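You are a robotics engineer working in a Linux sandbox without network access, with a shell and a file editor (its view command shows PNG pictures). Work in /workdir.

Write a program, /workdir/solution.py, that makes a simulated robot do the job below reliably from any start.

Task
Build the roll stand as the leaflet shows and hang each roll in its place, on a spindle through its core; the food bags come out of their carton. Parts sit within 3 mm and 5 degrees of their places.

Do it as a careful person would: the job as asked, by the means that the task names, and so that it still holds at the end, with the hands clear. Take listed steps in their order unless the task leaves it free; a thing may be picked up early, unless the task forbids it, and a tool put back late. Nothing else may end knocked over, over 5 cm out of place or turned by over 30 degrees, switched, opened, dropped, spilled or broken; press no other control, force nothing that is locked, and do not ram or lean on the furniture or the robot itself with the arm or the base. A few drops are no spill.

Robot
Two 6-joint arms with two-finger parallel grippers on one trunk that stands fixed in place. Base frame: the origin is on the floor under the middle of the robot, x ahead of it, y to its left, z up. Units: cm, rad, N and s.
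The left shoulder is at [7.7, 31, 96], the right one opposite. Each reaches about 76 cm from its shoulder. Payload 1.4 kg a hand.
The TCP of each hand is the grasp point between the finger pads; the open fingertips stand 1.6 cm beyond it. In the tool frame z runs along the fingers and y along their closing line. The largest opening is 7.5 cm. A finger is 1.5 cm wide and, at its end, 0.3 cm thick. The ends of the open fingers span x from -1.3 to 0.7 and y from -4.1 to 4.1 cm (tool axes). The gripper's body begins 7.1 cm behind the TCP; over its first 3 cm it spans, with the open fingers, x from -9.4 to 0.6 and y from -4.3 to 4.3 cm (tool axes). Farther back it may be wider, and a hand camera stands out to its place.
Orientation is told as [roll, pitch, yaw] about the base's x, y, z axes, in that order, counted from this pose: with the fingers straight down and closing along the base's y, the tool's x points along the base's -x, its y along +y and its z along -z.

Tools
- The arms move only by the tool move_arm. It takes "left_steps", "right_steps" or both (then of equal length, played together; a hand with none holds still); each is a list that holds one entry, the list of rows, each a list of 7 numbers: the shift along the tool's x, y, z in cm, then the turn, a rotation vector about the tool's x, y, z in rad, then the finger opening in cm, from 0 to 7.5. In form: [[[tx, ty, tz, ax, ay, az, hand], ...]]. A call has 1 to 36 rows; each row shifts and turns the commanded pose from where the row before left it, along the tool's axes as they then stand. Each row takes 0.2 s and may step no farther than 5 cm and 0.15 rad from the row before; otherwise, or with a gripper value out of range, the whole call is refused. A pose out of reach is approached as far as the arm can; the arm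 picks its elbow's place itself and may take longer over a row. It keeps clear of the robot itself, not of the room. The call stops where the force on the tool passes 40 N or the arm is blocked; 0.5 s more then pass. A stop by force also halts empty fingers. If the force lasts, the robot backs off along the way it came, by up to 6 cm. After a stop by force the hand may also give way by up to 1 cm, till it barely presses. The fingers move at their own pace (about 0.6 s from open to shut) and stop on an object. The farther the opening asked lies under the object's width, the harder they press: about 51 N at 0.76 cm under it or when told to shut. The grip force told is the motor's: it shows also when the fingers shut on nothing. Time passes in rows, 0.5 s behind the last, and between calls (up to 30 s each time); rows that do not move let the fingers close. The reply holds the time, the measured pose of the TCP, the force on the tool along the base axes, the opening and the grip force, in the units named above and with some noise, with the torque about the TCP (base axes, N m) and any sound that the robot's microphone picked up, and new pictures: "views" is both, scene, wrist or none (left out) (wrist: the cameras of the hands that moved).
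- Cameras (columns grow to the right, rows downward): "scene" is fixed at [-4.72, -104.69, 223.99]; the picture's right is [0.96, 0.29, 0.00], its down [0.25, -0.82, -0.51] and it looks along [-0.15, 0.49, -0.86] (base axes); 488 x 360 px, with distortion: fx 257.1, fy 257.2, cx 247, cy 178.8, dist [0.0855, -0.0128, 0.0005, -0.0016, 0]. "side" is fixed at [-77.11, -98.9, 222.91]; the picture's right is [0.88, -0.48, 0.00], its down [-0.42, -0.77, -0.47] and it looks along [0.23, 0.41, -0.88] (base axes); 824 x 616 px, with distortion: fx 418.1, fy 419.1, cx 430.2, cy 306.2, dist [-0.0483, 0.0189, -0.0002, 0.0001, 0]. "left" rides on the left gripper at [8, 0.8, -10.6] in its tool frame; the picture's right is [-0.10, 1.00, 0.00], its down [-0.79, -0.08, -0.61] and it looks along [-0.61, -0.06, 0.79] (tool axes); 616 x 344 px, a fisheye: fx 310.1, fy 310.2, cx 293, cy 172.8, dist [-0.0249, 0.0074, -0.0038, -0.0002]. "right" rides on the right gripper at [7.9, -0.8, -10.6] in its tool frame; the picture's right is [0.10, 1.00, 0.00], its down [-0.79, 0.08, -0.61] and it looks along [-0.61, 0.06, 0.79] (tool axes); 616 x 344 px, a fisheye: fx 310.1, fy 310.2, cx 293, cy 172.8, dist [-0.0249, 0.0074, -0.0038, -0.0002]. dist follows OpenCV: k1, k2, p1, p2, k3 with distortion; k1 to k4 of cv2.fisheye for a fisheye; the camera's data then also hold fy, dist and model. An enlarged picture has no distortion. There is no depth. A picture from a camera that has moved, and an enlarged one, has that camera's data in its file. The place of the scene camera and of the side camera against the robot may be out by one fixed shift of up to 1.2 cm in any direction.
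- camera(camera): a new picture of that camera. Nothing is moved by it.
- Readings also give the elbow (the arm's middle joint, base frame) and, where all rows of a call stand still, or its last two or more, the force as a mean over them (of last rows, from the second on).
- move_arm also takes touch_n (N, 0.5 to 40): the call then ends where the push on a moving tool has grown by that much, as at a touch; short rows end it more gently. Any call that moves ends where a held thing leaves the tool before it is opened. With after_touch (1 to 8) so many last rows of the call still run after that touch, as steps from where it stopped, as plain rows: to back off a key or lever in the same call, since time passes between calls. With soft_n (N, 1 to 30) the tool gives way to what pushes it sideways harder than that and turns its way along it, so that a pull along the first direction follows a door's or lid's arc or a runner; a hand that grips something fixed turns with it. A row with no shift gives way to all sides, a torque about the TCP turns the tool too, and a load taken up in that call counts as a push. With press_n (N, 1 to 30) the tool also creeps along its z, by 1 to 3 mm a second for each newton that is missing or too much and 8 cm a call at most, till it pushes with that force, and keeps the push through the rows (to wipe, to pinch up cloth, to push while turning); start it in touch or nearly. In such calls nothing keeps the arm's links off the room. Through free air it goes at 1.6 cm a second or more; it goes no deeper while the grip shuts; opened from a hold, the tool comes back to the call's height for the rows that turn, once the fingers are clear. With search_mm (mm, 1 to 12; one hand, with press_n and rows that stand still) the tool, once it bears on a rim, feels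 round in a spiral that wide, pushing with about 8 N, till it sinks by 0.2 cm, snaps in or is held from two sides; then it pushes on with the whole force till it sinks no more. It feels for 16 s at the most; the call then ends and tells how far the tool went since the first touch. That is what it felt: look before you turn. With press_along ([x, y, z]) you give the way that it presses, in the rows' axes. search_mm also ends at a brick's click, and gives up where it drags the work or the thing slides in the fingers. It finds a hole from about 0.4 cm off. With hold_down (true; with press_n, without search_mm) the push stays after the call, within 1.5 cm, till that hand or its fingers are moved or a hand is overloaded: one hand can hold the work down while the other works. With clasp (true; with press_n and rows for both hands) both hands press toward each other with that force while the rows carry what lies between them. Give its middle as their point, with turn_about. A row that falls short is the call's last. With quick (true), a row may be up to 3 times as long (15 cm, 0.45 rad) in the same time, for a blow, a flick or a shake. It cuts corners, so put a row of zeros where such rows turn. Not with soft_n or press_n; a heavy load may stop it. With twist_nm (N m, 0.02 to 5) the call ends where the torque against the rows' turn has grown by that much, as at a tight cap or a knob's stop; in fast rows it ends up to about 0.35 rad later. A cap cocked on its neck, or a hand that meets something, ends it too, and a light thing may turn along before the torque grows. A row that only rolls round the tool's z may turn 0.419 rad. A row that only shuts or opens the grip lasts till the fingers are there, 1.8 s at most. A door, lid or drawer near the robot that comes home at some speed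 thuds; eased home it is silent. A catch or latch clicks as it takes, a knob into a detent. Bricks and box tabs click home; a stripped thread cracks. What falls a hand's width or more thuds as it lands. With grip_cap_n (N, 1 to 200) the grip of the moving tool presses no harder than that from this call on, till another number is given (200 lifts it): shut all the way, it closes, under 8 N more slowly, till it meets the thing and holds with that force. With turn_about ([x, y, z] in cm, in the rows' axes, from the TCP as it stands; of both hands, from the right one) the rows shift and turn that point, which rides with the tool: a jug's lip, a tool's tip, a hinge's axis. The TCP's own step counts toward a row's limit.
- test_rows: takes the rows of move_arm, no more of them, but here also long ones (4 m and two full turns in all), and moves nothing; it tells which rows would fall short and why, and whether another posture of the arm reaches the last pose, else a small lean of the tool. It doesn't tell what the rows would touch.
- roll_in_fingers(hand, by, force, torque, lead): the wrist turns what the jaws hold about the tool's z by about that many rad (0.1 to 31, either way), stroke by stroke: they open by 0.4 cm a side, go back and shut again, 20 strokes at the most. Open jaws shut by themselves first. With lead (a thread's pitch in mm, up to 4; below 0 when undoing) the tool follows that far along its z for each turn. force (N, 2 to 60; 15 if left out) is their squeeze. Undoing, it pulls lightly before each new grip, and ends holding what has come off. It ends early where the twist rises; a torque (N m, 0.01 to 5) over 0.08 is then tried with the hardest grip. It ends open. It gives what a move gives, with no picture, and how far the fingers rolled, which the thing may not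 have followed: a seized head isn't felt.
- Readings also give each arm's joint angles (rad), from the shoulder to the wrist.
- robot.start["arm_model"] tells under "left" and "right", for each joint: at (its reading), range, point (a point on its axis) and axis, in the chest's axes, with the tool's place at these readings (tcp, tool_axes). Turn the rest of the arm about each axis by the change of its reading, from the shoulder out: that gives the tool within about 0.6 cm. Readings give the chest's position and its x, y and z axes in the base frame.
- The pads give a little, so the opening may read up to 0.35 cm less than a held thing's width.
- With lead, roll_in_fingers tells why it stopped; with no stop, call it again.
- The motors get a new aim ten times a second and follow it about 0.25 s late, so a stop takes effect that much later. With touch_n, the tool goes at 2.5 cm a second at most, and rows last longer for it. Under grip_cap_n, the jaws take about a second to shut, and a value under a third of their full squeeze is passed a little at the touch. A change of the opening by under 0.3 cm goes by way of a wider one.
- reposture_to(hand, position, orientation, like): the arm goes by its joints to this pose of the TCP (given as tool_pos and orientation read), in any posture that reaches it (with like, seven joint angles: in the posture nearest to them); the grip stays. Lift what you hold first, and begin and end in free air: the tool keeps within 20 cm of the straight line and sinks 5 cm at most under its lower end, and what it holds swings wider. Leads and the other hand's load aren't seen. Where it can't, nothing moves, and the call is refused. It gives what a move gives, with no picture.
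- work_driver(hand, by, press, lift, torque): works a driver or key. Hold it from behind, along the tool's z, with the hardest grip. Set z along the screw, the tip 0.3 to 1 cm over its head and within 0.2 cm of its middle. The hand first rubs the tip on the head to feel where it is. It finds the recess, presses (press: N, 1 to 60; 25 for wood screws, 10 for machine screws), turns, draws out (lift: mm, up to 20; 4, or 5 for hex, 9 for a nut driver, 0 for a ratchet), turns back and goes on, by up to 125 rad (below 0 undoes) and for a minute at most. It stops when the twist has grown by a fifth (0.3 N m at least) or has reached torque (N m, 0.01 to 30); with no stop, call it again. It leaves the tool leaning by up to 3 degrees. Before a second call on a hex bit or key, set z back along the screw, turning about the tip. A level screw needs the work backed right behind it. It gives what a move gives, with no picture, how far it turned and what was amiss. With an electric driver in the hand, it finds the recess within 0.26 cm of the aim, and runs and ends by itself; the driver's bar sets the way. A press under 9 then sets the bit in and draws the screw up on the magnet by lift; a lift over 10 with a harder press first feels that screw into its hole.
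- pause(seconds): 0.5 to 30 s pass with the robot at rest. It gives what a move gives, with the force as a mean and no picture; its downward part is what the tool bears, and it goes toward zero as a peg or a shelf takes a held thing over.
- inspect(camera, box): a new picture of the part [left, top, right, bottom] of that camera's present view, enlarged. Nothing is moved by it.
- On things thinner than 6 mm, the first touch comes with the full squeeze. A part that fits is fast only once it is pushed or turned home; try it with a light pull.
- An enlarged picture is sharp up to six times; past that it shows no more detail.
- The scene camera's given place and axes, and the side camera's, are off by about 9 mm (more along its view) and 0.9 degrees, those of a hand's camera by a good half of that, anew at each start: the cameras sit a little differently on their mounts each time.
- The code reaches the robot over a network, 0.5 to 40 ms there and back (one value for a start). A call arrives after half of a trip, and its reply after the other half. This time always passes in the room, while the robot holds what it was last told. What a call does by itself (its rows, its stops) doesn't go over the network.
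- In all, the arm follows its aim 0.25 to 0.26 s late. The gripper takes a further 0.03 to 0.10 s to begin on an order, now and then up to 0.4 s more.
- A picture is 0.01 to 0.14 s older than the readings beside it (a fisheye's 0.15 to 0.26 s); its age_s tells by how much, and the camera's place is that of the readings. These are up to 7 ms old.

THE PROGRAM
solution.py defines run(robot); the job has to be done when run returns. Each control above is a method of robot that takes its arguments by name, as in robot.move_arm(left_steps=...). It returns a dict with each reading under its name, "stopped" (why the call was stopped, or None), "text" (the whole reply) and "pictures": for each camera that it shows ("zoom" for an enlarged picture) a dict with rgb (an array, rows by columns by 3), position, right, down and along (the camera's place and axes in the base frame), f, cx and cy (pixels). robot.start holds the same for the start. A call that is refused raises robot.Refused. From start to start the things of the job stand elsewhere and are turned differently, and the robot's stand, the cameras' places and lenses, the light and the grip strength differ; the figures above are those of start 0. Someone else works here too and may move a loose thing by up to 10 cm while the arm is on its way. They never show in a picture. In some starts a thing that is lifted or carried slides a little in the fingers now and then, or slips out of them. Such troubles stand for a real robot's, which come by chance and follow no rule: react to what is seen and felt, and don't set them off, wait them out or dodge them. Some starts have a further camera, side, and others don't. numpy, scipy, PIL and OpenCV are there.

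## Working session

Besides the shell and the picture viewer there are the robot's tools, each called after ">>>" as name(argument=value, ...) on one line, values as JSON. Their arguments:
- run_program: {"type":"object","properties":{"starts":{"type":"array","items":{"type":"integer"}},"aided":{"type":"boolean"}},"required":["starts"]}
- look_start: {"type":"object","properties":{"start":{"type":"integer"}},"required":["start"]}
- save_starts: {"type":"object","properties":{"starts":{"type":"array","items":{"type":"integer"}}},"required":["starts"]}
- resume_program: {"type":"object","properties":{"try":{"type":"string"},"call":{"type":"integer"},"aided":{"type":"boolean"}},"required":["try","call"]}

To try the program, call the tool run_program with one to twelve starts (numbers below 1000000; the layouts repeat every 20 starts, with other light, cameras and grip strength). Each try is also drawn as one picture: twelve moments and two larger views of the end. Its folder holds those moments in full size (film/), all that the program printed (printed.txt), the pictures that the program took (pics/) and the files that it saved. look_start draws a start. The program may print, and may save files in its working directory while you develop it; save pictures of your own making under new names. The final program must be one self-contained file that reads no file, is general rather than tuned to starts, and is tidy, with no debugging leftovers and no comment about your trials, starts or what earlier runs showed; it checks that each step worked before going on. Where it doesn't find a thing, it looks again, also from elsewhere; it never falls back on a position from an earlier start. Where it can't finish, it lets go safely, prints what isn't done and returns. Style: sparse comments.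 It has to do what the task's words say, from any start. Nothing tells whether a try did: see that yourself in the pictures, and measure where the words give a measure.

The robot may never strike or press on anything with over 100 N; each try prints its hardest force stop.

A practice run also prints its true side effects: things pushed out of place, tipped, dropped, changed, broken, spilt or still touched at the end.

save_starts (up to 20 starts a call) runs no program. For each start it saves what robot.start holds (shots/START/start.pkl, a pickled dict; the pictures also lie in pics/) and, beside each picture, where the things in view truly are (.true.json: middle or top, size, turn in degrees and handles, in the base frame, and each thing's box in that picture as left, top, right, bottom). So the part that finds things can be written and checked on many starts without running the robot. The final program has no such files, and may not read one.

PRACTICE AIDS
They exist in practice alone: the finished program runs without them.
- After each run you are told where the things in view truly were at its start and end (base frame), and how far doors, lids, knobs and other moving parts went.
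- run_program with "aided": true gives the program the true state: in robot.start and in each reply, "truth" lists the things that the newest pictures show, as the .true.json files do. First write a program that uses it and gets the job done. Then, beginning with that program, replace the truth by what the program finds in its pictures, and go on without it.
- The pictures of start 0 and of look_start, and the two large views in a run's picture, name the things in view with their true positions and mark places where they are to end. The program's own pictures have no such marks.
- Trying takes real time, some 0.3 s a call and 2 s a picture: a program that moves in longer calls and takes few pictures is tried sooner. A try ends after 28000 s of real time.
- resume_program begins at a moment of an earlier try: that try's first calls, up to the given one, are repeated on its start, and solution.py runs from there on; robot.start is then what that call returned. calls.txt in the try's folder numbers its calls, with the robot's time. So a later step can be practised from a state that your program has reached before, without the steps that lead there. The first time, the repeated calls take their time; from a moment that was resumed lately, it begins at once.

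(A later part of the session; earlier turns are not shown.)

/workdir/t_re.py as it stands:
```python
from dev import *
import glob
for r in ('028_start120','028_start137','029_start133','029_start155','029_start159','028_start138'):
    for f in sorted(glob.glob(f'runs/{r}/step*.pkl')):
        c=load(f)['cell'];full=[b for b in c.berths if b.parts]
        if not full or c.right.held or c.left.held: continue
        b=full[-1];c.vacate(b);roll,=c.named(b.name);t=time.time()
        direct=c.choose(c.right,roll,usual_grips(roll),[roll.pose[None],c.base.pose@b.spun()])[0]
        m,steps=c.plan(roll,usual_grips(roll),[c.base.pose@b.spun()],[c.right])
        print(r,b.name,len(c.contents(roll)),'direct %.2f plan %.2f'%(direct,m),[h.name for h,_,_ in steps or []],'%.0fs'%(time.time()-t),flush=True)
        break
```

```bash
cd /workdir && for r in runs/02[6-9]* runs/032*; do n=$(ls $r | grep -c "fit.*pkl"); [ $n -gt 0 ] && echo -n "$r:$n "; done; echo; sed -i "s/c=load(f)\['cell'\];/c=load(f)['cell'];c.least_ease=0.3;c.spoilt=[];/" t_re.py; timeout 250 python3 t_re.py; cat z_run.py | head -50
```

```text
028_start120 silver 1 direct 0.87 plan 0.87 ['right'] 1s
028_start137 silver 1 direct 1.52 plan 1.52 ['right'] 1s
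029_start133 silver 1 direct 1.52 plan 1.52 ['right'] 1s
029_start155 silver 1 direct 1.76 plan 1.76 ['right'] 1s
029_start159 silver 1 direct 1.76 plan 1.76 ['right'] 1s
028_start138 silver 1 direct 1.60 plan 1.60 ['right'] 1s
_KEY=dict(base='stand base',panel='panel',rail='rail',spindle='spindle',carton='carton',silver='silver',brown='brown',blue='blue',white='white')
def _true_board(T):
    pan=sorted([t['centre'] for t in T if 'panel' in t['name']],key=lambda c:-c[1]);br=[t['centre'] for t in T if 'brown' in t['name']]
    if len(pan)<2 or not br: return None
    d=np.array(pan[0])-br[0];yaw=np.arctan2(-d[0],d[1])
    return flat_pose(*(np.array(pan[0][:2])-42.5*np.array([-np.sin(yaw),np.cos(yaw)])),BOARD_Z,yaw)
def _truth(self,parts,tag='=TRUE'):
    B=_TRUTH.get('board')
    if B is None or 'now' not in _TRUTH: return
    for p in parts:
        if not isinstance(p,Part): continue
        mid=apply(inv(self.board.pose)@p.pose,(p.shape.low+p.shape.high)/2)
        c=[(apply(inv(B),t['centre']),t) for t in _TRUTH['now'] if _KEY.get(p.name,'?') in t['name'] and not (p.name=='white' and 'carton' in t['name'])]
        if c:
            v,t=min(c,key=lambda a:np.linalg.norm(a[0]-mid))
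            dy=(np.degrees(heading(inv(self.board.pose)@p.pose))-t['yaw']+np.degrees(heading(B))+45)%90-45
            bad=np.linalg.norm(mid-v)>(1.5 if p.name=='carton' else 0.7) or (abs(dy)>3 and abs(p.pose[2,0])<0.5 and abs(p.pose[2,1])<0.2)
            log(f"    {'WRONG' if bad and tag=='=SEEN' else tag} {p.name} ({_v(v,1)}) tilt {t['tilt']} h {t['foot_top_z'][1]-t['foot_top_z'][0]:.1f} err ({_v(mid-v,1)}|{dy:.1f})")
def _after(name,fn):
    old=getattr(Job,name)
    def g(self,*a,**k):
        r=old(self,*a,**k);fn(self,r,*a,**k);return r
    setattr(Job,name,g)
def _before(name,fn):
    old=getattr(Job,name)
    def g(self,*a,**k):
        fn(self,*a,**k);return old(self,*a,**k)
    setattr(Job,name,g)
_after('recheck',lambda s,r,hands,doubts,views=None:_truth(s,list(doubts)+[t for t in s.limbs(*s.hands) if t in s.things and t not in doubts],'=SEEN' if r else '=TRUE'))
_after('spot',lambda s,r,part,g:r and (log('FOUND',part.name,_fmt(part.place)),_truth(s,[part],'=SEEN')))
_after('find',lambda s,r,part,g:r or log('NOTFOUND',part.name))
_before('let_go',lambda s,hand,holder:log('RELEASE',hand.held.name,_d(offset(np.eye(4),inv(holder.pose)@hand.held.pose)),'F',_v(hand.force,0)))
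_before('take',lambda s,hand,part,g:log('TAKE',hand.name,part.name,f"x{-g[0,3]*np.sign(g[0,0]):.1f} z{g[2,3]:.1f} l{np.arcsin(-g[0,2]*np.sign(g[0,0])):.1f} s{np.arcsin(g[2,1]):.1f}"))
def _dump(s,what):
    keep,s.recent=s.recent,[];dump(f"step{_N['call']:03d}",dict(cell=s,truth=_TRUTH,n=_N));s.recent=keep;log(what,f"t={_N['t']:.0f}")
_before('step',lambda s:_dump(s,'STEP'))
_before('recover',lambda s,n:_dump(s,f'RECOVER {n}'))
_rel=Job.relocate
def _r(s,part,views,bias):
    p=part.place;dump(f"reloc{_N['call']:03d}",dict(cell=s,part=part,views=views,truth=_TRUTH));_rel(s,part,views,bias);log('RELOCATE',part.name,_d(offset(p,part.place)))
Job.relocate=_r
_det=Job.detect
def _dd(s,part,views,guesses):
    if s.base is not None and (_N['call']>36 or part.name in ('carton','white','spindle')): dump(f"det{_N['call']:03d}{part.name}",dict(cell=s,part=part,views=views,guesses=guesses,truth=_TRUTH))
    return _det(s,part,views,guesses)
Job.detect=_dd
_LAST={}
def _moved(s,r,control,**k):
    B=_TRUTH.get('board')
    if B is None or not r.get('pictures') or 'now' not in _TRUTH: return
```

```bash
cd /workdir && cp sol_034.py solution.py && cmp solution.py runs/034_start312/solution.py && echo "identical to the tested file"; head -22 solution.py; grep -n "#" solution.py | cut -c1-150; grep -n -i "truth\|trial\|start [0-9]\|debug\|todo\|pickle\|imwrite\|open(\|print(" solution.py | cut -c1-150
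```

```text
identical to the tested file
"""Builds the roll stand and hangs the four rolls, guided by the two hand cameras.

Lengths are in cm. Poses are 4x4 matrices. A part's x runs along its length.
"""
import copy
import itertools

import cv2
import numpy as np
from scipy.linalg import block_diag
from scipy.ndimage import gaussian_filter1d, grey_dilation
from scipy.sparse.csgraph import dijkstra
from scipy.spatial import ConvexHull
from scipy.spatial.distance import cdist
from scipy.spatial.transform import Rotation

X, Y, Z = np.eye(3)
RANDOM = np.random.default_rng(1)
FINGERS_DOWN = np.diag([-1.0, 1.0, -1.0, 1.0])


class Trouble(Exception):
198:# ---------------------------------------------------------------- shapes
352:# Where the board's racks hold the parts, across the board from the middle of the base's place.
422:# ---------------------------------------------------------------- seeing
424:# log(R/G) and log(B/G) of each colour: its middle, the half-length of its streak and its width.
428:# How well a colour seen (columns) stands for a colour expected (rows).
669:            # Parts with few marks count for more, so that each is fitted in its own right.
732:# ---------------------------------------------------------------- hands
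748:    # Sigmas of the joints' offsets, their sag, the tool's offset, the shoulder's, and a rest that holds only nearby.
886:# ---------------------------------------------------------------- moving
1138:# ---------------------------------------------------------------- searching
1255:# ---------------------------------------------------------------- finding
1257:# How unsure a part's pose is: when it has just been seen, when it may have been nudged, and when it has been found.
1265:# Parts of the table to look at, as ranges of x and y in the board's axes.
1270:# Degrees about its length at which a flat part may stand, lie or lean.
1272:# What a part may lie in, or may have knocked aside as it fell.
1689:# ---------------------------------------------------------------- handling
2078:# ---------------------------------------------------------------- the stand
2256:# ---------------------------------------------------------------- the rolls
2588:# ---------------------------------------------------------------- the whole job
2720:                print(f"Setback: {trouble}.")
2734:                print(f"Setback: {trouble}.")
2742:    print("The stand is built and the rolls hang." if done else f"Not done: {', '.join(undone)}.")
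```

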